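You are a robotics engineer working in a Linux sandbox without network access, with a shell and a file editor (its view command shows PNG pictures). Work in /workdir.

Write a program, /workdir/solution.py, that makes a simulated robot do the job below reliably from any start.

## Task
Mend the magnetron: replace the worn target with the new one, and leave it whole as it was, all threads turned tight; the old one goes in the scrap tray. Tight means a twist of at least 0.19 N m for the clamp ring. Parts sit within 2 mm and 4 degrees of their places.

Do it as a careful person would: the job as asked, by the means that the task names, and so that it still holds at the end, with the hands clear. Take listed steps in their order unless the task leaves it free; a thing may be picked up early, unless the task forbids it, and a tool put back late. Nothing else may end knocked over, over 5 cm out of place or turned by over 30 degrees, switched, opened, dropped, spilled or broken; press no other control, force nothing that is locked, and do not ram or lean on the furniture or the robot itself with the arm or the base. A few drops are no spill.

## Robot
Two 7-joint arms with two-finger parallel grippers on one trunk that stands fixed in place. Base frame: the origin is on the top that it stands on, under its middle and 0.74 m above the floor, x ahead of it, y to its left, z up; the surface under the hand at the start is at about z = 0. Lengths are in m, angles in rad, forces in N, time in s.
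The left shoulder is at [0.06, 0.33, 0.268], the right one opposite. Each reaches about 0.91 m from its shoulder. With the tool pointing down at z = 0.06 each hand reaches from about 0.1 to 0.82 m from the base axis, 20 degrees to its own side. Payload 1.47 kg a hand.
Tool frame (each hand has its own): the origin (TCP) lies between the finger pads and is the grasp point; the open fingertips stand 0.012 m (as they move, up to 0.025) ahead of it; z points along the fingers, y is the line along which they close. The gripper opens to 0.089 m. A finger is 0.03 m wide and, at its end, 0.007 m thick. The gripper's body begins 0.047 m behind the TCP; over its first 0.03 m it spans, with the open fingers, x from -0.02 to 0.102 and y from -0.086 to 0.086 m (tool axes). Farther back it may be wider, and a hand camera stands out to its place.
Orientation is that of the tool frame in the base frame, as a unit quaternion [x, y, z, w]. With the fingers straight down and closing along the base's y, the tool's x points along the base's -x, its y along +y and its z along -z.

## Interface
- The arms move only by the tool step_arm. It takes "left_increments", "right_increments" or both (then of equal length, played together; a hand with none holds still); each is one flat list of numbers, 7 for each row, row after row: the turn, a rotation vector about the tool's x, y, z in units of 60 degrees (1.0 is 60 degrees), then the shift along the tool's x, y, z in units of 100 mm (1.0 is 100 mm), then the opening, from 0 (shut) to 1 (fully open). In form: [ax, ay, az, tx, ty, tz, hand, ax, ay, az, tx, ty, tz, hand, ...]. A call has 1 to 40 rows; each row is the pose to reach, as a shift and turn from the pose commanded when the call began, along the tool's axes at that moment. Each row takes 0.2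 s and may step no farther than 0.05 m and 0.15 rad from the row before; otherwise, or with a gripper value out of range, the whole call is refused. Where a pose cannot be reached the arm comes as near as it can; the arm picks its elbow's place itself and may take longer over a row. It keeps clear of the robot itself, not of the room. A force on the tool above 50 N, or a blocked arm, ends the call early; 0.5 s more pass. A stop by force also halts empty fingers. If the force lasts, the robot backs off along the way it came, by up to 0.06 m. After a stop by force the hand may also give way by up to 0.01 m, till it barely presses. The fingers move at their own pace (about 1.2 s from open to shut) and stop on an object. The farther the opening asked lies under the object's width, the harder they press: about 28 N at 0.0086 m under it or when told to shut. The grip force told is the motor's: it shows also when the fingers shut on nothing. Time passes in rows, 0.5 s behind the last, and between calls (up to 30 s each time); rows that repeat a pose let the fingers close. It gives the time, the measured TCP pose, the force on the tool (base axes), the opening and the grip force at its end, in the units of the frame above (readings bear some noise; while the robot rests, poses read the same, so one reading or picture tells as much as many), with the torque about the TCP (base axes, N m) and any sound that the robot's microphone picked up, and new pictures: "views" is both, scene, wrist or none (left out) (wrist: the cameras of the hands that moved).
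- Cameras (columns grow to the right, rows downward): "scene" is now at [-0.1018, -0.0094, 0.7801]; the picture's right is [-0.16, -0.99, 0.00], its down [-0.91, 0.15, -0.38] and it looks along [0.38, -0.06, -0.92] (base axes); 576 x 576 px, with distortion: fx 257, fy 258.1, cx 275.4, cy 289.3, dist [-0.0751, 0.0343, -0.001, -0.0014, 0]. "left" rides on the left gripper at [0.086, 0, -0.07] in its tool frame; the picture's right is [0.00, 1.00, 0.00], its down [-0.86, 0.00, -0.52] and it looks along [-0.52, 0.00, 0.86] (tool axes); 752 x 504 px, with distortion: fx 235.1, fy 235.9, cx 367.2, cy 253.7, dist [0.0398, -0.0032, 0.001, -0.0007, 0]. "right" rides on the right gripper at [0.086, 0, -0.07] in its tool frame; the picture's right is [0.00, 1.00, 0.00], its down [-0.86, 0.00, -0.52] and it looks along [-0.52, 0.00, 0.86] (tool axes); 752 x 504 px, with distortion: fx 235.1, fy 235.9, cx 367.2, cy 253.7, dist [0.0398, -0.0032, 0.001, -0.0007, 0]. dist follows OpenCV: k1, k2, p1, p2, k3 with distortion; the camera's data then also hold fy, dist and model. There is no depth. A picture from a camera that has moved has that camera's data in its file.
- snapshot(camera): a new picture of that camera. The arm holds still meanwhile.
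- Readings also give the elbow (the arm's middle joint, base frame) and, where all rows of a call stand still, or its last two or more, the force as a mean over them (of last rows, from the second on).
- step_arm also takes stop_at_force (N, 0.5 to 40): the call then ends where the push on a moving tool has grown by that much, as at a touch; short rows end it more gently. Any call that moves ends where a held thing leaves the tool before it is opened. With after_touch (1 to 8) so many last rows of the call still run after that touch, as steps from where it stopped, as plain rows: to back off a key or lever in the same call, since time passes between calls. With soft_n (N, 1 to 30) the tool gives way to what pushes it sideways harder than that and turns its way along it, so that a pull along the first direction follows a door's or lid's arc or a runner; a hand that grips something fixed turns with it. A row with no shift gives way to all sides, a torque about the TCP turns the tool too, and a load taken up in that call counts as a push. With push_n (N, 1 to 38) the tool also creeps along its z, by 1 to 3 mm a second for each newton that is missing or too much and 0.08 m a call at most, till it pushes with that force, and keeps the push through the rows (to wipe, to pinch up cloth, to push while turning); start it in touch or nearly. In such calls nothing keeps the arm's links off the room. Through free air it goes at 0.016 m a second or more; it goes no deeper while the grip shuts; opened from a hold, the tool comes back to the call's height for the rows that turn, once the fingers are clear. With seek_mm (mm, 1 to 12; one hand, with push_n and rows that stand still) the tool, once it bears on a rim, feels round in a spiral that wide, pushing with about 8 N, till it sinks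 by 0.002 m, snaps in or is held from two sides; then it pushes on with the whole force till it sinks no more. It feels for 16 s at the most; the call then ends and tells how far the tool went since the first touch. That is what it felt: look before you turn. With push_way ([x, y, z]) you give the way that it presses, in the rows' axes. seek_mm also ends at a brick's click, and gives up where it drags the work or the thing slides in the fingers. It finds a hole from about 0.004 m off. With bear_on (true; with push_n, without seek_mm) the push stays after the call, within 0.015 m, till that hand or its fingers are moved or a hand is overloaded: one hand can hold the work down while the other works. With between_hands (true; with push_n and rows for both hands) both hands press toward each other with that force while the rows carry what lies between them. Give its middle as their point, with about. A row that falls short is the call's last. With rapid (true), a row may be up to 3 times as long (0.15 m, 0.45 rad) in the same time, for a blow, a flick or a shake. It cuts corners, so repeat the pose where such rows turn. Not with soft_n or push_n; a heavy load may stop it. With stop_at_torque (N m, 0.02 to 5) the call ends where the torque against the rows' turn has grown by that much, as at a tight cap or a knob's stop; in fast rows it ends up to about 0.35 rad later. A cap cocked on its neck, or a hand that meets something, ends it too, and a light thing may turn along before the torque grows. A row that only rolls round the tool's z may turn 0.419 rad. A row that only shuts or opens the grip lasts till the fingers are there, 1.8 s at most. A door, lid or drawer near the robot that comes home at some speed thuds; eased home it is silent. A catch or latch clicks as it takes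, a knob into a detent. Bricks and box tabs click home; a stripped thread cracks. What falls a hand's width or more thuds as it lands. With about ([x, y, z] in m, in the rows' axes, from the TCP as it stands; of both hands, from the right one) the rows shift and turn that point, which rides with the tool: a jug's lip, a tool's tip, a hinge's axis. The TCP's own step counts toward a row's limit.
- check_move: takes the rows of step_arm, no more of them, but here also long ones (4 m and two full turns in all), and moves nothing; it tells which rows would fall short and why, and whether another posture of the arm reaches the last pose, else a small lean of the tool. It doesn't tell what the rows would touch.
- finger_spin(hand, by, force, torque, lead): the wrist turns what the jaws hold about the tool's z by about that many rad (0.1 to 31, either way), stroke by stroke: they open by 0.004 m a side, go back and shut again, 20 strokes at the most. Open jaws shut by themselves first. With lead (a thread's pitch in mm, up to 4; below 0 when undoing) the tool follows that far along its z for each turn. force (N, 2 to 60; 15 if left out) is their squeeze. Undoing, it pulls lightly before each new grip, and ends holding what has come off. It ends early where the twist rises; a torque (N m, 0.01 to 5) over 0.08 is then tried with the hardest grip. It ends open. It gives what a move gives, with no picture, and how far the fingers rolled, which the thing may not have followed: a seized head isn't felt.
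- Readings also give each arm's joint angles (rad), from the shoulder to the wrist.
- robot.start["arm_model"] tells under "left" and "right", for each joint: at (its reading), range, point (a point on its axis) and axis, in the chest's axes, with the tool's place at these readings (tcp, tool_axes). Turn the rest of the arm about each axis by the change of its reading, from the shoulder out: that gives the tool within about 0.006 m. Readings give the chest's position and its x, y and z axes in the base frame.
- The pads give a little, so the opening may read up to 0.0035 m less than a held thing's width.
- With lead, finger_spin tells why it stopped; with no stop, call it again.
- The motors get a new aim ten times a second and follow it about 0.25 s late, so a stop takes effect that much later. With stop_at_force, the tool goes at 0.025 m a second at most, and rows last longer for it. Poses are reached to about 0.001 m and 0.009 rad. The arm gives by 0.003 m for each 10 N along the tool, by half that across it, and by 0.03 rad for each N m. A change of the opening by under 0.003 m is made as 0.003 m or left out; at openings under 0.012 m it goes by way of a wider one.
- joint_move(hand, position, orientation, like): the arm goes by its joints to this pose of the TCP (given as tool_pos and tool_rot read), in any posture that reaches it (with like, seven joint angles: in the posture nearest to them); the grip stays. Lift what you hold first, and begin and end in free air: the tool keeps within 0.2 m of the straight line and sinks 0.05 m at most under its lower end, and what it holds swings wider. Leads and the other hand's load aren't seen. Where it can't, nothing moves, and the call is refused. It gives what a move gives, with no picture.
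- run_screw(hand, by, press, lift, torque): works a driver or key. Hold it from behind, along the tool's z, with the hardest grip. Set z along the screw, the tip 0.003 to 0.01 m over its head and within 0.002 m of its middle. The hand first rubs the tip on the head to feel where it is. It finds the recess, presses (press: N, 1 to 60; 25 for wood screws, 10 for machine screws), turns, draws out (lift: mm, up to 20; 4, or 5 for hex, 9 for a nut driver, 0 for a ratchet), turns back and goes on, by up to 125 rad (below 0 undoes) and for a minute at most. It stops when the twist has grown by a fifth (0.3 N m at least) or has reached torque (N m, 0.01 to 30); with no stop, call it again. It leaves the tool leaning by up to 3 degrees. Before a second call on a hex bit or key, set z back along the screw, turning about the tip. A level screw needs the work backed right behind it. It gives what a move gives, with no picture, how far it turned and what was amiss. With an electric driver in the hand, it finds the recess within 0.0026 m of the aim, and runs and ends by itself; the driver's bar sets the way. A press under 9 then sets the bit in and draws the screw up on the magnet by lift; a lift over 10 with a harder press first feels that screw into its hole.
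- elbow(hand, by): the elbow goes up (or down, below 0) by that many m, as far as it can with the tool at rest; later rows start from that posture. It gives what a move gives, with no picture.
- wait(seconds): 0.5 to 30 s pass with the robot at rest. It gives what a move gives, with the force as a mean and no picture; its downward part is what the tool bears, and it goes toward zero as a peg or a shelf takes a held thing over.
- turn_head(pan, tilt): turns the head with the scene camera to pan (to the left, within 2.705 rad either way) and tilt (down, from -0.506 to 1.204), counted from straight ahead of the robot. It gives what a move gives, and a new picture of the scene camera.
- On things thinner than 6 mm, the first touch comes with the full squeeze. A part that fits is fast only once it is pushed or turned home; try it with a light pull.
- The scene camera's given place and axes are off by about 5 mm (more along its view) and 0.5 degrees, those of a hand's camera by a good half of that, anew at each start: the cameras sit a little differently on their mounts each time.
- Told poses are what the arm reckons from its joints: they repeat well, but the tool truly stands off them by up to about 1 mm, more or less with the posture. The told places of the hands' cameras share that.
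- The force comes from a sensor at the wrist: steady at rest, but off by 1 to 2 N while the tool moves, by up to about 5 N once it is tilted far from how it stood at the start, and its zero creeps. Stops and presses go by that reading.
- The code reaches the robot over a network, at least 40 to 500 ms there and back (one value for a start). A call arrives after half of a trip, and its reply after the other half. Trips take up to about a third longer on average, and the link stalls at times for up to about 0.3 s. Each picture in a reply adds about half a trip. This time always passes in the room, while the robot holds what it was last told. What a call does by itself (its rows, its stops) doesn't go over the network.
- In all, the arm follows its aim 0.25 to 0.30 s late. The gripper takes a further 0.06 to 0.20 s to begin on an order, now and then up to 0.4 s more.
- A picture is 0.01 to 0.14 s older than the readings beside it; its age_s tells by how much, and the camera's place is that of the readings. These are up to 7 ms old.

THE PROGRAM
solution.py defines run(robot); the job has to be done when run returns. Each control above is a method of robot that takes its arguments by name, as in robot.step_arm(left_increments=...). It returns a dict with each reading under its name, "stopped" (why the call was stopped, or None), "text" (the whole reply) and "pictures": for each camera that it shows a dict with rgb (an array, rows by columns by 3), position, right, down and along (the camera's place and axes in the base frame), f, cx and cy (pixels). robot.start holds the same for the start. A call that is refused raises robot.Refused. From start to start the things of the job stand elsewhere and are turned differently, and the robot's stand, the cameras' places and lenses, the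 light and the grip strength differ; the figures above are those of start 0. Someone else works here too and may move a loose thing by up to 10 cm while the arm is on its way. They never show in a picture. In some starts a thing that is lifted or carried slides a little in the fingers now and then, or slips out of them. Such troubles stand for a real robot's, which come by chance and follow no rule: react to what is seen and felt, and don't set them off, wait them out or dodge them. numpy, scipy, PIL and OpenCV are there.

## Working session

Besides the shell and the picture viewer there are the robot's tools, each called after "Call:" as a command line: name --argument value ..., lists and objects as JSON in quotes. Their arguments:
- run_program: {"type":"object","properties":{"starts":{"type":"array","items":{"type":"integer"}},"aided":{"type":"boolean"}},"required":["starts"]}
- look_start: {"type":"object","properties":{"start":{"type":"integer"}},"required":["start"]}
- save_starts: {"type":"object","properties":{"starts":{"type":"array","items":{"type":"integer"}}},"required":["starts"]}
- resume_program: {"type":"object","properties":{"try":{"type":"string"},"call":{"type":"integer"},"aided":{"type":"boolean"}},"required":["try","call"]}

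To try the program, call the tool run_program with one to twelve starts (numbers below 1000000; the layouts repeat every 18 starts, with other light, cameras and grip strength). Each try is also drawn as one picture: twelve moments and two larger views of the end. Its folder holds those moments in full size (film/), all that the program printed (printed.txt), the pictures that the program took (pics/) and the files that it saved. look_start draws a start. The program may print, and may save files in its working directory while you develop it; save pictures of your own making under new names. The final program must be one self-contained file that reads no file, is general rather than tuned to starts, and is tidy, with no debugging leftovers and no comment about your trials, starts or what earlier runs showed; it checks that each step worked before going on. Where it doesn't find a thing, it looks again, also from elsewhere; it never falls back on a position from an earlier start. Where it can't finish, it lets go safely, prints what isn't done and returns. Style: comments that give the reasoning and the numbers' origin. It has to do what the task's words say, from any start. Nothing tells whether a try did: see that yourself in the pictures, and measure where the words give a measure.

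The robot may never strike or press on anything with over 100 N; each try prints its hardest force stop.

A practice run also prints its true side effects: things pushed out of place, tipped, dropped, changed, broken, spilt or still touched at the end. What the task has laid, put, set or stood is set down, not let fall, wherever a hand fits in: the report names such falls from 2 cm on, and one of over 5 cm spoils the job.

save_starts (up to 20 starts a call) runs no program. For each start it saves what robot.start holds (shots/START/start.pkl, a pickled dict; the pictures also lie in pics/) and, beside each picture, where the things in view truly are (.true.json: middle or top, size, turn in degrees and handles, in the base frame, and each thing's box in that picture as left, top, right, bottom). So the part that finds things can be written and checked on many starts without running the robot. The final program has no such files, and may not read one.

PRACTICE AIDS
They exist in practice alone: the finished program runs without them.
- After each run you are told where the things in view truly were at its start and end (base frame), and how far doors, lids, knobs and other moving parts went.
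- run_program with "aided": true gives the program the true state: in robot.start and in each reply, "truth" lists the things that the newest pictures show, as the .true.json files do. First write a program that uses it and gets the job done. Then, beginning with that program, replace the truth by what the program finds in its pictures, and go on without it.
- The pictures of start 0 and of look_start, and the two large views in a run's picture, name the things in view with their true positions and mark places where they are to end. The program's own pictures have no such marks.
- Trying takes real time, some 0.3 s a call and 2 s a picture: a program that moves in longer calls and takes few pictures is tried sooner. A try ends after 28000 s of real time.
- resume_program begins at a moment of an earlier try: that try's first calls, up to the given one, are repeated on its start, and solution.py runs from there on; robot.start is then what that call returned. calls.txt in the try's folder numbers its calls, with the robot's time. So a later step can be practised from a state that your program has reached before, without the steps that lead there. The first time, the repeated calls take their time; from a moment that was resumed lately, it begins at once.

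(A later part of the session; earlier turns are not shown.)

```bash
cd /workdir; wc -l dev/p*.py; cat dev/p0_head.py dev/p1*.py
```

```text
  134 dev/p0_head.py
   81 dev/p1_view.py
  181 dev/p2_find.py
  368 dev/p3_arm.py
  742 dev/p4_job.py
 1506 total
"""Replaces the worn sputter target of a magnetron.

The leaflet on the bench gives the build: a target lies in the cathode's pocket, a clamp ring is
screwed over it, and a ground shield is pushed on till it clicks. So the shield is pulled off, the
ring unscrewed, the targets swapped, and all is put back in reverse.

The arm farther from the magnetron does the fine work, as it has room to turn its wrist there. The
other arm stays turned away and comes out only for places that the first can't reach. The next step
is always chosen from the state of the parts, so one that slips or is moved is searched for, set
upright on the bench and used again.

Lengths are in m, angles in rad, forces in N, all in the base frame.
"""
from collections import Counter, namedtuple
from contextlib import suppress
from dataclasses import dataclass, field, replace
from functools import lru_cache
from itertools import islice

import cv2
import numpy as np
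from scipy.optimize import least_squares
from scipy.spatial.transform import Rotation

UP = np.array([0.0, 0.0, 1.0])
COPPER, BRASS = (7, 39), (31, 62)   # hues in degrees; the tray's red lies at 0
Frame = namedtuple("Frame", "place axes")


class Trouble(Exception):
    """A step didn't work."""


class Short(Trouble):
    """The arm came as near to a pose as it could."""


class Lost(Trouble):
    """The part is not in the fingers, or not where it was thought to be."""

    def __init__(self, part, how):
        super().__init__("the %s %s" % (part.name, how))
        self.part = part


@dataclass(eq=False)
class Part:
    """One of the four round parts."""
    name: str
    radius: float
    hole: float       # radius of the opening in its top; 0 for a disc
    bore: float       # radius of the opening in its underside
    height: float
    tips: float       # how far above its underside the fingertips end when they grip it
    seat: float       # height of its centre on the magnetron
    hues: tuple       # of its top
    sure: float       # score that the part beats in a close view, and other things don't
    grey: bool = False          # all but its top is bare steel
    mounted: bool = True        # it is on the magnetron's axis
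    home: bool = False          # it is as the job has to leave it
    lost: bool = False          # it has to be searched for
    astray: bool = False        # it has to be set upright on the bench
    place: np.ndarray = None    # its centre
    axis: np.ndarray = None     # the way its top faces
    misses: list = field(default_factory=list)   # places from which it has gone missing

    def stature(self, axis):
        """Height of its centre over the ground that it rests on with that axis."""
        return self.radius * np.hypot(*axis[:2]) + self.height / 2 * abs(axis[2])

    def floor(self):
        """Height of its lowest point."""
        return self.place[2] - self.stature(self.axis)


def make_parts():
    """Sizes and colours as measured on the parts.

    The pocket is 2 mm deep, so the fingertips stay 3 mm above a target's underside.
    """
    return (Part("shield", 0.029, 0.019, 0.0268, 0.050, 0.020, 0.110, COPPER, 0.5, grey=True, home=True),
            Part("clamp ring", 0.0245, 0.0178, 0.0222, 0.018, 0.003, 0.121, BRASS, 0.33, home=True),
            Part("worn target", 0.019, 0.0, 0.0, 0.010, 0.003, 0.123, COPPER, 0.55),
            Part("new target", 0.019, 0.0, 0.0, 0.010, 0.003, 0.123, COPPER, 0.55, mounted=False))


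def unit(vectors):
    return vectors / np.linalg.norm(vectors, axis=-1, keepdims=True)


def turn(vector):
    return cv2.Rodrigues(np.asarray(vector, float))[0]


def heading(angle):
    return np.array([np.cos(angle), np.sin(angle), 0.0])


def bearing(vector):
    return np.arctan2(vector[1], vector[0])


def apart(a, b):
    """Distance as seen from above."""
    return np.linalg.norm(np.asarray(a)[..., :2] - np.asarray(b)[..., :2], axis=-1)


def level(point, z):
    return np.array([point[0], point[1], z])


def squared(axis):
    """The nearest axis of a part that stands on an end or lies on its side."""
    return unit(level(axis, 0.0)) if abs(axis[2]) < 0.7 else np.sign(axis[2]) * UP


def circle(count):
    angles = np.linspace(0, 2 * np.pi, count, endpoint=False)
    return np.c_[np.cos(angles), np.sin(angles), np.zeros(count)]


def spokes(axis, count):
    """Directions all round an axis. They start from a skew line, which no axis follows exactly."""
    first = unit(np.cross([0.6, 0.64, 0.48], axis))
    return circle(count) @ [first, np.cross(axis, first), axis]


def square(half, step):
    """A level grid of offsets, as rows by columns by 3."""
    ticks = np.arange(-round(half / step), round(half / step) + 1) * step
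    x, y = np.meshgrid(ticks, ticks, indexing="ij")
    return np.stack([x, y, 0 * x], -1)


# ---------------------------------------------------------------- seeing

def told_camera(picture):
    return Frame(np.array(picture["position"], float),
                 np.array([picture["right"], picture["down"], picture["along"]], float).T)


class View:
    """One picture with its camera: maps between pixels and the base frame."""

    def __init__(self, picture, camera=None, before=None):
        self.place, self.axes = camera or told_camera(picture)
        self.lens = np.array([[picture["f"], 0, picture["cx"]],
                              [0, picture.get("fy", picture["f"]), picture["cy"]], [0, 0, 1.0]])
        self.dist = np.array(picture.get("dist", np.zeros(5)), float)
        # Bench, wall and floor are all grey, so the median colour is the camera's cast.
        rgb = cv2.GaussianBlur(np.asarray(picture["rgb"], np.float32) / 255, (0, 0), 0.7)
        lit = rgb[(rgb.min(2) > 0.2) & (rgb.max(2) < 0.95) & (rgb.min(2) > 0.7 * rgb.max(2))]
        if len(lit):
            rgb = rgb / np.median(lit / lit[:, 1:2], axis=0).astype(np.float32)
        self.lab = cv2.cvtColor(np.clip(rgb, 0, 1), cv2.COLOR_RGB2Lab)
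        self.hue, self.colour, value = cv2.split(cv2.cvtColor(rgb, cv2.COLOR_RGB2HSV))
        # Edges as doubled angles, so that steps of either sign add up. Their length nears 1 where
        # they stand out of the picture's grain.
        dx, dy = (cv2.Sobel(self.lab, -1, *order, scale=1 / 8) for order in ((1, 0), (0, 1)))
        slopes = np.dstack([term.sum(2) for term in (dx * dx - dy * dy, 2 * dx * dy, dx * dx + dy * dy)])
        slopes = cv2.GaussianBlur(slopes, (0, 0), 1.0)
        self.edges = slopes[..., :2] / (slopes[..., 2:] + 2 + 3 * np.median(slopes[..., 2]))
        # Brightness is counted against the bench, the commonest grey in front of the robot.
        patch = square(0.2, 0.01) * [0.6, 2.0, 0] + [0.24, 0.0, 0.0]
        seen = self.sample(np.dstack([value, self.colour]), patch).reshape(-1, 2)
        greys = seen[(seen[:, 1] < 0.15) & (seen[:, 0] > 0.15), 0]
        self.light = value / (np.percentile(greys, 40) if len(greys) > 30 else np.median(value))
        # Masks: bare steel; bare bench, shaded or lit; what differs from an earlier view from the
        # same place, or else from bare bench.
        self.steel = np.float32(self.colour < 0.3)
        self.bench = np.float32((self.colour < 0.2) & (self.light > 0.45) & (self.light < 1.35))
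        self.changed = np.float32(np.abs(self.light - before.light) > 0.2) if before else 1 - self.bench

    def pixels(self, points):
        """Pixels of base-frame points; what lies behind the lens falls far off the picture."""
        local = (np.asarray(points) - self.place) @ self.axes
        depth = np.maximum(local[..., 2], 1e-3)
        x, y = np.clip(local[..., 0] / depth, -2, 2), np.clip(local[..., 1] / depth, -2, 2)
        k1, k2, p1, p2, k3 = self.dist
        r2 = x * x + y * y
        gain = 1 + r2 * (k1 + r2 * (k2 + r2 * k3))
        u = x * gain + 2 * p1 * x * y + p2 * (r2 + 2 * x * x)
        v = y * gain + p1 * (r2 + 2 * y * y) + 2 * p2 * x * y
        uv = np.stack([u, v], -1) * self.lens.diagonal()[:2] + self.lens[:2, 2]
        return np.where(local[..., 2:] > 1e-3, uv, -1e4)

    def along(self, point, z):
        """Where the line of sight through a point meets the level z."""
        ray = point - self.place
        return self.place + ray * (z - self.place[2]) / min(ray[2], -1e-3)

    def sample(self, image, points):
        """Values of an image of this view at base-frame points; NaN outside of it."""
        uv = self.pixels(points)
        flat = uv.reshape(-1, 2).astype(np.float32)
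        grid = np.resize(flat, (-(-len(flat) // 1024), 1024, 2))
        values = cv2.remap(image, grid, None, cv2.INTER_LINEAR, borderValue=(np.nan,) * 4)
        return values.reshape((-1,) + image.shape[2:])[:len(flat)].reshape(uv.shape[:-1] + image.shape[2:])

    def share(self, mask, points):
        """How much of each set of points a mask covers."""
        return np.nan_to_num(self.sample(mask, points)).mean(-1)

    @lru_cache(8)
    def tint(self, part):
        """Mask of the pixels in the colour of the part's top. Mirroring a lamp, it pales and reddens."""
        lowest = part.hues[0] - np.interp(self.light, [1.4, 1.8], [0, 30])
        return np.float32(((self.hue - lowest) % 360 <= part.hues[1] - lowest)
                          & (self.colour > np.interp(self.light, [0.7, 1.5], [0.22, 0.05])))

    def grain(self, points):
        """The width of a pixel at those points."""
        return np.linalg.norm(points - self.place, axis=-1) / self.lens[0, 0]
```

```bash
cd /workdir; cat dev/p2*.py
```

```text
def best_box(view, image, middle, reach, z, angles, kernel):
    """Slides and turns a kernel (cells of 4 mm) over the picture, flattened onto the level z."""
    best = (-np.inf, None, None)
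    for angle in angles:
        cells = level(middle, z) + square(reach, 0.004) @ turn(angle * UP).T
        flat = np.nan_to_num(view.sample(image, cells))
        score = cv2.filter2D(flat, -1, kernel, borderType=cv2.BORDER_CONSTANT)
        at = np.unravel_index(np.argmax(score), score.shape)
        if score[at] > best[0]:
            best = (float(score[at]), level(cells[at], 0.0), angle)
    return best


def see_tray(view, near, reach):
    """Score, middle and heading of the red 100 x 130 mm tray. What hides it counts as neither."""
    red = ((view.hue > 335) | (view.hue < 9)) & (view.colour > 0.45)
    return best_box(view, np.float32(red) - view.bench, near, reach + 0.08, 0.016,
                    np.radians(np.arange(-90, 90, 10)), np.full((25, 33), 1 / (25 * 33), np.float32))


def see_leaflet(view):
    """Score, middle and heading of the leaflet's foot: 420 mm of white with bench before it.

    Bench beside its ends tells it from the foot of the wall.
    """
    kernel = np.zeros((13, 125), np.float32)
    kernel[7:10, 10:-10] = 1 / (3 * 105)
    kernel[:5, 10:-10] = -1 / (5 * 105)
    kernel[5:9, :7] = kernel[5:9, -7:] = -0.5 / (4 * 14)
    white = np.float32((view.light > 1.35) & (view.colour < 0.3))
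    return best_box(view, white - view.bench, [0.3, 0.0], 0.64, 0.0,
                    np.radians(np.arange(-44, 45, 2)), kernel / 2.5)


Fit = namedtuple("Fit", "score place axis")   # a score of 1 is a perfect fit


def stances(part, count, propped=False):
    """The ways in which a part's axis can point: on an end, propped up by 20 degrees, or on its side."""
    ends = [UP, *unit(UP + 0.35 * circle(6))] if propped else [UP]
    if not part.hole:
        return ends + list(circle(count)[:count // 2])
    return ends + [-axis for axis in ends] + list(circle(count))


def outline(part, axis, eye, count, whole=True):
    """The part's visible edges, or just those of its near end, as points and tangents.

    The eye and the points count from its centre.
    """
    ways, facing = spokes(axis, count), axis @ eye
    front = axis * np.sign(facing) * part.height / 2
    mouth, throat = (part.hole, part.bore) if facing > 0 else (part.bore, part.hole)
    side = ways @ eye > part.radius
    face = np.full(count, abs(facing) > part.height / 2 + 0.08 * np.linalg.norm(eye))
    rims = [(front + part.radius * ways, side | face), (front + mouth * ways, face & (mouth > 0))]
    if whole:
        # The far end shows along the outside, and its opening through the near one.
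        far = -front + throat * ways
        crossing = far + (eye - far) * part.height / (abs(facing) + part.height / 2)
        through = np.linalg.norm(crossing - front, axis=1) < mouth - 0.002
        rims += [(-front + part.radius * ways, side), (far, through & face)]
    points = [rim[seen] for rim, seen in rims]
    tangents = [np.cross(axis, ways[seen]) for _, seen in rims]
    flat = eye - axis * facing
    lines = int(count * part.height * np.linalg.norm(flat) / (2 * np.pi * part.radius * np.linalg.norm(eye)))
    if whole and lines and side.any():
        # The two straight edges lie where the line of sight grazes the side.
        k = part.radius / np.linalg.norm(flat)
        for sign in (-1, 1):
            way = k * unit(flat) + sign * np.sqrt(1 - k * k) * np.cross(axis, unit(flat))
            points.append(np.outer((2 * np.arange(lines) + 1) / lines - 1, front) + part.radius * way)
            tangents.append(np.tile(axis, (lines, 1)))
    return np.vstack(points), np.vstack(tangents)


def colour_share(view, part, axis, places):
    """How much of the part's visible end and side has the right colour, at each of some near places.

    The end counts double, as the side is often in shade.
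    """
    eye, ways = unit(view.place - places.mean(0)), spokes(axis, 16)
    top = axis @ eye > 0
    mouth = (part.hole if top else part.bore) or 0.3 * part.radius
    end = axis * np.sign(axis @ eye) * part.height / 2 + ways * (mouth + part.radius) / 2
    body = view.steel if part.grey else view.tint(part)
    right = [view.sample(view.tint(part) if top else body, places[:, None] + end),
             view.sample(body, places[:, None] + ways * part.radius)]
    areas = np.r_[np.full(16, (part.radius ** 2 - mouth ** 2) * abs(axis @ eye)),
                  np.maximum(ways @ eye, 0) * part.height * part.radius]
    return np.nan_to_num(np.hstack(right)) @ areas / areas.sum()


def match(view, part, near, reach, axes, floors):
    """Slides the part over the picture, resting on each floor with each axis. Best matches first.

    The score is how well its outline lies along edges, times its share of the right colour.
    """
    def best_place(axis, floor):
        middle = view.along(near, floor + part.stature(axis))
        places = middle + square(reach, max(1.5 * view.grain(middle), reach / 12)).reshape(-1, 3)
        points, tangents = outline(part, axis, view.place - middle, 32)
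        u, v = unit(view.pixels(middle + points + 1e-4 * tangents) - view.pixels(middle + points) + 1e-9).T
        edges = np.nan_to_num(view.sample(view.edges, places[:, None] + points))
        scores = (edges * np.c_[v * v - u * u, -2 * u * v]).sum(2).mean(1)
        scores *= colour_share(view, part, axis, places)
        return Fit(float(scores.max()), places[np.argmax(scores)], axis)

    floors = np.unique(np.minimum(floors, view.place[2] - 0.04 - 2 * part.radius))
    found = [max((best_place(axis, floor) for floor in floors), key=lambda fit: fit.score) for axis in axes]
    return sorted(found, key=lambda fit: -fit.score)


def candidates(view, part, tiles, axes):
    """The best match on each 40 mm tile that shows a sign of the part: its colour, or else a change."""
    def weighed(fit):
        # The robot is grey, too, but unlike the shield it doesn't have bench all round it.
        around = fit.place + 0.048 * spokes(unit(view.place - fit.place), 32)
        alone = view.share(view.bench, around) if part.grey and fit.place[2] < 0.05 else 1.0
        covered = view.share(signs, fit.place + square(part.radius, 0.002).reshape(-1, 3))
        return fit._replace(score=fit.score * alone * min(4 * covered, 1))

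    signs = np.maximum(view.tint(part), view.changed * part.grey)
    middles = tiles + UP * part.height / 2
    shown = view.share(signs, middles[:, None] + square(0.036, 0.003).reshape(-1, 3)) > 0.04
    return [weighed(match(view, part, middle, 0.02, axes, [middle[2] - part.height / 2])[0])
            for middle in middles[shown]]


def right_end(view, part, place, axis):
    """How well the end in view agrees: a ring's top is one flat face, its underside a thin rim."""
    facing = axis @ unit(view.place - place)
    if not part.hole or abs(facing) < 0.5:
        return 1.0
    end, ways = place + np.sign(facing) * axis * part.height / 2, spokes(axis, 32)
    across = [view.sample(view.lab, end + ways * radius)
              for radius in np.linspace(part.hole + 0.0022, part.radius - 0.0015, 4)]
    # Across the face the colour changes by about 5 Lab units, across the rim by 30.
    flat = np.linalg.norm(np.ptp(np.nan_to_num(across), axis=0), axis=1) < 14
    return np.mean(flat == (facing > 0))


def refine(view, part, start, whole=True):
    """Fits the part to the edges within ever fewer pixels of its outline. Its size gives the distance."""
    _, place, axis = start
    for window in (4.0, 3.0, 2.5, 2.0, 1.5):
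        points, tangents = outline(part, axis, view.place - place, 72, whole)
        across = unit(np.cross(tangents, view.place - place - points))
        grain = view.grain(place + points)[:, None]
        offsets = np.arange(-window, window + 0.01, 0.25)
        profile = view.sample(view.lab, place + points[:, None] + (across * grain)[:, None] * offsets[:, None])
        edge = np.linalg.norm(np.nan_to_num(profile[:, 4:] - profile[:, :-4]), axis=-1)
        before, peak, after = edge[:, :-2], edge[:, 1:-1], edge[:, 2:]
        shifts = offsets[3:-3] + 0.125 * (before - after) / np.minimum(before - 2 * peak + after, -1e-6)
        crest = (peak > 1.5) & (peak >= before) & (peak >= after)
        worth = crest * np.sqrt(peak) / (1 + (shifts / window) ** 2)
        shifts, good = shifts[np.arange(len(points)), np.argmax(worth, axis=1)], crest.any(1)
        moves = np.c_[across, np.cross(points, across)] / grain

        def residuals(x):
            # Edges scatter by 0.4 pixels. Weak pulls to the start steady what they leave open.
            return np.r_[(moves @ x - shifts)[good] / 0.4, (place + x[:3] - start.place) / 0.02, x[3:] / 0.1]

        x = least_squares(residuals, np.zeros(6), loss="cauchy", x_scale=0.01).x
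        place, axis = place + x[:3], turn(x[3:]) @ axis
    score = np.mean(good & (np.abs(moves @ x - shifts) < 0.8)) * right_end(view, part, place, axis)
    return Fit(float(score * colour_share(view, part, axis, place[None])[0]), place, axis)


def identify(view, part, axes, floors):
    """The best fit within 20 mm of the part's place, out of those axes and floors.

    A propped disc can look like a flat one, so square stances and the expected one are favoured.
    """
    def belief(fit):
        tilt = np.linalg.norm(np.cross(fit.axis, squared(fit.axis)))
        return fit.score * (1 - 0.4 * tilt) * (1.1 if fit.axis @ part.axis > 0.9 else 1.0)

    return max((refine(view, part, fit) for fit in match(view, part, part.place, 0.02, axes, floors)[:6]), key=belief)
```

```bash
cd /workdir; cat dev/p3*.py
```

```text
# ---------------------------------------------------------------- moving
# A pose is [x, y, z, yaw, lean]: the TCP, the side on which the hand camera stands, and how far
# the fingers are swung away from that side. Poses are blended number by number.

OPEN = 0.0887     # the widest opening
ROOMY = 0.018     # the fingers open by this much more than a part's width to go round it
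TRAVEL = 0.19     # TCP height at which a held shield clears the cathode by 20 mm
HOVER = 0.06      # the hand looks at a spot from this far above its pose there
SLIDE = 0.008     # a part may slide down in the fingers by this much
CAMERA = np.array([0.086, 0.0, -0.07])            # its place in the tool frame
READY = [0.0, -0.5, 0.0, 1.9, 0.0, 1.74, 0.0]     # hand high before its shoulder, wrist mid-range
FOLDING = [-1.1, -0.3, 0.0, 1.9, 0.0, 1.54, 0.0]
FOLDED = [-2.18, 0.2, 0.0, 1.5, 0.0, 1.44, 0.0]   # turned out and back, clear of the other arm

# How a part sits in the tool frame, its width between the pads, and the lean for setting it down.
Hold = namedtuple("Hold", "part place axis width lean")


def tool_axes(yaw, lean):
    return np.array([heading(yaw), heading(yaw - np.pi / 2), -UP]).T @ turn([0.0, -lean, 0.0])


def raised(pose, by):
    return pose + [0, 0, by, 0, 0]


def pose_for(place, yaw, lean, point):
    """The pose that brings a point of the tool frame to that place."""
    return np.r_[place - tool_axes(yaw, lean) @ point, yaw, lean]


def blend(poses, step):
    """Rows from the first pose through the others, within the limit of 0.15 rad a row."""
    rows = []
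    for a, b in zip(poses, poses[1:]):
        count = max(np.linalg.norm((b - a)[:3]) / step, np.linalg.norm((b - a)[3:]) / 0.13, 1)
        rows += list(np.linspace(a, b, int(np.ceil(count)) + 1)[1:])
    return rows


def fingertips(opening):
    """How far the fingertips stand ahead of the TCP, as felt on the bench: they swing as they shut."""
    return np.interp(opening, [0, 0.02, 0.038, 0.049, 0.058, 0.07, OPEN],
                     [0.0252, 0.0258, 0.025, 0.0235, 0.0221, 0.0195, 0.013])


def hold_on(part, axis=UP, yaw=0.0, lean=0.0, after=0.0, shift=0.0):
    """A good hold on a part with that axis, for a hand that leans differently after picking it up.

    The pads' middle, 12 mm up from their tips, lies on the part's axis, or a shift beside it.
    Leaning fingers dip a corner, 15 mm from their middle. Whenever the part stands on an end,
    that corner stays 1.5 mm above the ground.
    """
    axes = tool_axes(yaw, lean)
    width = part.height if abs(axis @ axes[:, 1]) > 0.7 else 2 * part.radius
    place = (fingertips(width) - 0.012) * UP + shift * axes.T @ heading(yaw)
    if axis[2] or after != lean:
        standing = lean if axis[2] else after
        tips = max(part.tips, 0.0015 + 0.015 * abs(np.sin(standing)))
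        place -= tool_axes(0.0, standing).T @ UP * (tips + 0.012 * np.cos(standing) - part.height / 2)
    return Hold(part, place, axes.T @ axis, width, after)


@lru_cache(16)
def hand_shape(opening):
    """Points on the underside of the hand, in the tool frame.

    Seen from below it is a T: the fingers' links stand out along y, the camera along x.
    """
    finger = [(0.0, fingertips(opening)), (0.007, fingertips(opening)), (0.015, 0.0), (0.03, -0.02), (0.042, -0.047)]
    points = [(x, side * (opening / 2 + out), z) for x in (-0.015, 0.0, 0.015) for side in (-1, 1) for out, z in finger]
    points += [(x, y, -0.047) for x in (-0.02, 0.02) for y in np.linspace(-0.05, 0.05, 5)]
    points += [(x, y, z) for x, z in ((0.045, -0.047), (0.075, -0.047), (0.102, -0.047), (0.115, -0.085))
               for y in (-0.025, 0.0, 0.025)]
    body = [circle(10) * [0.04, 0.055, 0] - 0.077 * UP]
    return np.vstack([points] + body + [0.055 * circle(10) - back * UP for back in (0.12, 0.17, 0.22, 0.27)])


def hand_points(pose, opening, hold=None):
    """Points of the hand at a pose, and of the rims of what it holds."""
    axes = tool_axes(*pose[3:])
    points = [hand_shape(opening) @ axes.T]
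    if hold:
        rim = hold.place + hold.part.radius * spokes(hold.axis, 8)
        points += [(rim + end * hold.axis * hold.part.height) @ axes.T - SLIDE * UP for end in (-0.5, 0.5)]
    return pose[:3] + np.vstack(points)


class Arm:
    """One arm. Rows count from the commanded pose, which is not told, so it is kept as the aim."""

    def __init__(self, robot, side):
        self.robot, self.side = robot, side
        self.model = robot.start["arm_model"][side]
        self.chest = Frame(np.array(robot.start["chest position"]), np.array(robot.start["chest axes"]).T)
        self.base = level(self.chest.place + self.chest.axes @ self.model["point"][0], 0.0)
        self.hold = None    # of the part in the fingers
        self.pose = np.zeros(5)
        self.read(robot.start)
        self.take_aim()
        self.jaws = min(self.opening, OPEN)
        self.camera_axes = self.tool.axes.T @ told_camera(robot.start["pictures"][side]).axes
        self.bias = None    # how far off the camera sees things, in the tool frame

    def read(self, reply):
        self.tool = Frame(np.array(reply[self.side + "_tool_pos"]),
                          Rotation.from_quat(reply[self.side + "_tool_rot"]).as_matrix())
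        self.force = np.array(reply[self.side + "_force"])
        self.twist = reply[self.side + "_torque"][2]
        self.opening = reply[self.side + "_opening"]
        self.text, self.pictures = reply["text"], reply.get("pictures")

    def take_aim(self):
        """Takes the measured pose for the commanded one."""
        axes, self.aim = self.tool.axes, self.tool
        yaw = np.unwrap([self.pose[3], np.arctan2(axes[0, 1], -axes[1, 1])])[1]
        self.pose = np.r_[self.tool.place, yaw, -np.arcsin(axes[2, 0])]

    def command(self, pose):
        self.pose, self.aim = pose, Frame(pose[:3], tool_axes(*pose[3:]))

    def increments(self, poses):
        turns = Rotation.from_matrix([self.aim.axes.T @ tool_axes(*pose[3:]) for pose in poses]).as_rotvec()
        shifts = (np.array(poses)[:, :3] - self.aim.place) @ self.aim.axes
        rows = np.c_[turns / np.radians(60), shifts / 0.1, np.full(len(poses), self.jaws / OPEN)]
        return {self.side + "_increments": rows.ravel().tolist()}

    def reaches(self, poses):
        try:
            text = self.robot.check_move(**self.increments(poses))["text"]
        except self.robot.Refused:
            return False
        log("      check", len(poses), np.round(poses[-1], 3), text[:150].replace("\n", " "))  #DBG
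        return "every row is in reach" in text

    def yaws(self, place, first=0.0, step=15):
        """Yaws in steps of so many degrees within the wrist's 3 rad to either side, for work at a place."""
        yaws = first + np.radians(np.arange(-450, 451, step))
        return yaws[np.abs(yaws - bearing(place - self.base)) < 3.0]

    def spans(self, pose):
        """Whether a pose is worth a check for reach.

        The wrist, 0.22 m up the tool, gets 0.74 m from the base. The folded elbow keeps it 0.178 m
        away with the tool at the bench, and 0.14 m at the magnetron's height.
        """
        wrist = pose[:3] - 0.22 * tool_axes(*pose[3:])[:, 2]
        return np.interp(wrist[2], [0.255, 0.355], [0.178, 0.14]) < apart(wrist, self.base) < 0.74

    def strain(self, pose):
        """A small cost for a wrist far from mid-range, and a large one near its ends."""
        outward = bearing(pose[:3] - self.base)
        return 0.1 * abs(pose[3] - 0.6 * outward) + 3 * max(abs(pose[3] - outward) - 2.4, 0)

    def move(self, *poses, step=0.04, still=0, **options):
        """Goes through the poses and stays for some rows; tells whether it was stopped."""
        rows = blend([self.pose, *poses], step) + [poses[-1]] * still
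        while rows:
            # A call takes 40 rows, and a rotation vector tells less than half a turn.
            count = sum(np.linalg.norm((row - self.pose)[3:]) < 3.0 for row in rows[:40])
            before, some, rows = self.pose, rows[:count], rows[count:]
            reply = self.robot.step_arm(**self.increments(some), **options)
            self.read(reply)
            stopped = reply["stopped"] or ""
            self.command(some[-1])
            show(self, reply, options)  #DBG
            if "row's line" in stopped:
                line = np.array(blend([before, *some], 0.0002))
                self.command(line[np.argmin(np.linalg.norm(line[:, :3] - self.tool.place, axis=1))])
            elif stopped or "push_n" in options or "out of reach" in self.text:
                self.take_aim()
            # The pads give by up to 3.5 mm, so a narrower opening means that the part has gone.
            if self.hold and ("held thing" in stopped or self.opening < self.hold.width - 0.005):
                part = self.hold.part
                part.place, self.hold = self.load(), None
                raise Lost(part, "slipped out of the fingers")
            if "out of reach" in self.text:
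                raise Short("the %s arm falls short" % self.side)
            if "held thing" in stopped:
                # Fingertips that have pressed on something count as having held it.
                return self.move(poses[-1], step=step, **options)
            if stopped:
                return True
        return False

    def travel(self, *poses, **options):
        """A move through free air, which also shows how well the aim is known.

        The tool stops about 0.4 mm off at random, so small misses are believed only in part.
        """
        stopped = self.move(*poses, **options)
        miss = self.tool.place - poses[-1][:3]
        if stopped or np.linalg.norm(miss) > 0.01:
            self.take_aim()
            raise Trouble("the %s arm didn't get to its place" % self.side)
        tilt = Rotation.from_matrix(self.tool.axes @ self.aim.axes.T).as_rotvec()
        self.aim = Frame(self.aim.place + miss * (0.3 if np.linalg.norm(miss) < 0.0015 else 0.8),
                         turn(0.3 * tilt) @ self.aim.axes)
        return np.linalg.norm(miss)

    def settle(self, pose):
        """Travels to the pose, and again while it misses that by over a millimetre."""
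        for _ in range(3):
            if self.travel(pose) < 0.001:
                break

    def touch(self, depth, push=2.0):
        """Sinks by that depth at the most, till it bears with that push; tells whether it does.

        A stop by force leaves the tool barely touching. The arm gives 1 mm for about 2.3 N, so
        steps of 0.7 mm build the push up gently.
        """
        free, lowest = self.force[2], raised(self.pose, -depth)
        for _ in range(4):
            if self.pose[2] > lowest[2]:
                self.move(lowest, step=0.001, stop_at_force=3)
                for _ in range(6):
                    if self.force[2] - free > push:
                        return True
                    self.move(raised(self.pose, -0.0007), still=1)
        return False

    def ease(self):
        """Gives way to a sideways push, at the arm's 3 N a millimetre."""
        for _ in range(3):
            if np.hypot(*self.force[:2]) > 3:
                self.move(self.pose + np.r_[self.force[:2] / 3000, 0, 0, 0], still=1)
                self.take_aim()

    def spread(self, opening):
        self.jaws, self.hold = min(opening, OPEN), None
        self.move(self.pose, still=1)

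    def grip(self, hold):
        self.jaws = 0.0
        self.move(self.pose, still=2)
        if abs(self.opening - hold.width) > 0.004:
            raise Lost(hold.part, "is not between the fingers")
        self.hold = hold

    def load(self):
        """Where the centre of the held part is."""
        return self.tool.place + self.tool.axes @ self.hold.place

    def look(self):
        """A picture from the hand, placed by the tool's reading, as that is what the arm steers by."""
        self.move(self.pose, views="wrist")
        place = self.tool.place + self.tool.axes @ (CAMERA if self.bias is None else CAMERA - self.bias)
        _last.update(picture=self.pictures[self.side], tool=tuple(self.tool), camera_axes=self.camera_axes, side=self.side, bias=self.bias)  #DBG
        return View(self.pictures[self.side], Frame(place, self.tool.axes @ self.camera_axes))

    def swing(self, joints):
        """Goes by the joints to a posture; the arm model gives the tool's pose there."""
        turned, shift = np.eye(3), np.zeros(3)
        for angle, at, point, axis in zip(joints, *(self.model[key] for key in ("at", "point", "axis"))):
            pivot, step = turned @ point + shift, turn(turned @ axis * (angle - at))
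            turned, shift = step @ turned, step @ (shift - pivot) + pivot
        place = self.chest.place + self.chest.axes @ (turned @ self.model["tcp"] + shift)
        axes = self.chest.axes @ turned @ np.transpose(self.model["tool_axes"])
        reply = self.robot.joint_move(hand=self.side, position=place.tolist(), like=joints,
                                      orientation=Rotation.from_matrix(axes).as_quat().tolist())
        self.read(reply)
        self.pose = np.zeros(5)
        self.take_aim()
        show(self, reply, {"swing": reply[self.side + "_joint angles"]})  #DBG
        if np.linalg.norm(self.tool.place - place) > 0.02:
            raise Trouble("the %s arm didn't get to its posture" % self.side)
        self.aim = Frame(place, axes)


# ---------------------------------------------------------------- the bench

class Room:
    """What stands on the bench, as a height over each point."""

    def __init__(self, parts):
        self.parts = parts
        self.cathode = None   # its axis, at the height that the main arm's readings give the bench
        self.rest = None      # middle of the new target's rest
        self.leaflet = None   # frame at the middle of its foot
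        self.tray = None      # frame at the middle of its floor
        self.blocked = []     # spots where a part met something unforeseen

    def seat(self, part):
        return self.cathode + part.seat * UP

    def crowns(self, place):
        """Whether a part with that centre is on top of the magnetron."""
        return apart(place, self.cathode) < 0.03 and place[2] > 0.095

    def ground(self, place):
        """Height of the bench, or of the tray's floor."""
        return self.cathode[2] + self.tray.place[2] * self.in_tray(place)

    def in_tray(self, place, margin=0.0):
        """Whether a place lies that far inside of the tray's 94 x 124 mm floor."""
        local = np.abs((place - self.tray.place) @ self.tray.axes)
        return (local[..., 0] < 0.047 - margin) & (local[..., 1] < 0.062 - margin)

    def backdrop(self, points, margin):
        """Height of the leaflet, which rises 265 mm over 150 mm, and of the wall with its pipes."""
        local = (points - self.leaflet.place) @ self.leaflet.axes
        wedge = np.clip(1.75 * (local[..., 0] + margin), 0, 0.275) * (np.abs(local[..., 1]) < 0.21 + margin)
        return np.where(points[..., 0] + margin > 0.53, 1.0, wedge)

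    def tiles(self, z):
        """Points 40 mm apart on a level, over the bench as far as the arms reach."""
        tiles = square(0.88, 0.04).reshape(-1, 3)
        tiles = tiles[(tiles[:, 0] > -0.1) & (self.backdrop(tiles, -0.02) == 0)]
        return tiles + z * UP

    def top(self, points, margin, without=None):
        """Height of whatever stands within the margin of each point, with some room above it."""
        # The magnetron's column, flange, water fittings and foot; the rest's plate and post.
        posts = [(self.cathode, radius, height) for radius, height in
                 ((0.022, 0.124), (0.027, 0.095), (0.056, 0.062), (0.075, 0.04), (0.097, 0.014))]
        posts += [(self.rest, 0.055, 0.008), (self.rest, 0.013, 0.02)]
        posts += [(spot, 0.03, 0.058) for spot in self.blocked]
        posts += [(part.place, part.radius + part.height / 4 * np.hypot(*part.axis[:2]),
                   part.place[2] + part.stature(part.axis) + 0.008) for part in self.parts if part.name != without]
        rim = self.in_tray(points, -margin - 0.003) & ~self.in_tray(points, margin)
        heights = [height * (apart(points, middle) < radius + margin) for middle, radius, height in posts]
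        return np.max(heights + [0.028 * rim, self.backdrop(points, margin)], axis=0)

    def sunk(self, hands, margin, without=None):
        """For each set of points, how far it must rise to keep that margin from everything."""
        hands = np.asarray(hands)
        return (self.top(hands, margin, without) - hands[..., 2]).max(-1)

    def way(self, start, goal, bow, opening, hold):
        """Waypoints on the lowest arch over what stands between, so that nothing can fall far.

        Its middle bows out to x = bow, which takes it round the mast and the arms' bases.
        """
        middle = np.maximum((start + goal) / 2, [bow, *[-np.inf] * 4])
        half = blend([start, middle], 0.01)
        poses = np.array([start, *half, *blend([middle, goal], 0.01)])
        hands = [hand_points(pose, opening, hold) for pose in poses]
        need = poses[:, 2] + np.maximum(self.sunk(hands, 0.012, hold and hold.part.name), 0)
        corners = [0]
        while corners[-1] < len(poses) - 1:
            slopes = (need[corners[-1] + 1:] - need[corners[-1]]) / np.arange(1, len(poses) - corners[-1])
            corners.append(corners[-1] + 1 + np.flatnonzero(slopes > slopes.max() - 1e-6)[-1])
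        poses[:, 2] = np.interp(np.arange(len(poses)), corners, need[corners])
        # The arm rounds corners, so a rise at the start gets a row to end in.
        rise = [poses[0]] * 2 if poses[0, 2] > start[2] else []
        return rise + list(poses[sorted({*corners[1:], len(half)})]) + [goal] * int(poses[-1, 2] > goal[2])

    def free_spots(self, part, arms, near):
        """Spots on the bare bench for a part, roomy ones near the given place first.

        They lie where each of the arms works upright at ease, 0.26 to 0.62 m from its base, and
        at best beyond 0.34 m, where the hand can lean as well.
        """
        spots = (square(0.5, 0.02) + [0.3, 0.0, 0.0]).reshape(-1, 3)
        spots = spots[(spots[:, 0] > 0.21) & (spots[:, 0] < 0.41)]
        radii = np.array([apart(spots, arm.base) for arm in arms])
        margins = part.radius + np.array([0.015, 0.03, 0.045, 0.06, 0.075])
        space = np.sum([self.top(spots, margin, part.name) == 0 for margin in margins], axis=0)
        good = (space > 0) & (radii.min(0) > 0.26) & (radii.max(0) < 0.62)
        costs = apart(spots, near) - 0.08 * space + 2 * np.maximum(0.34 - radii.min(0), 0)
        chosen = []
        for spot in spots[good][np.argsort(costs[good])]:
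            if len(chosen) < 4 and all(apart(spot, other) > 0.05 for other in chosen):
                chosen.append(spot)
        return chosen
```

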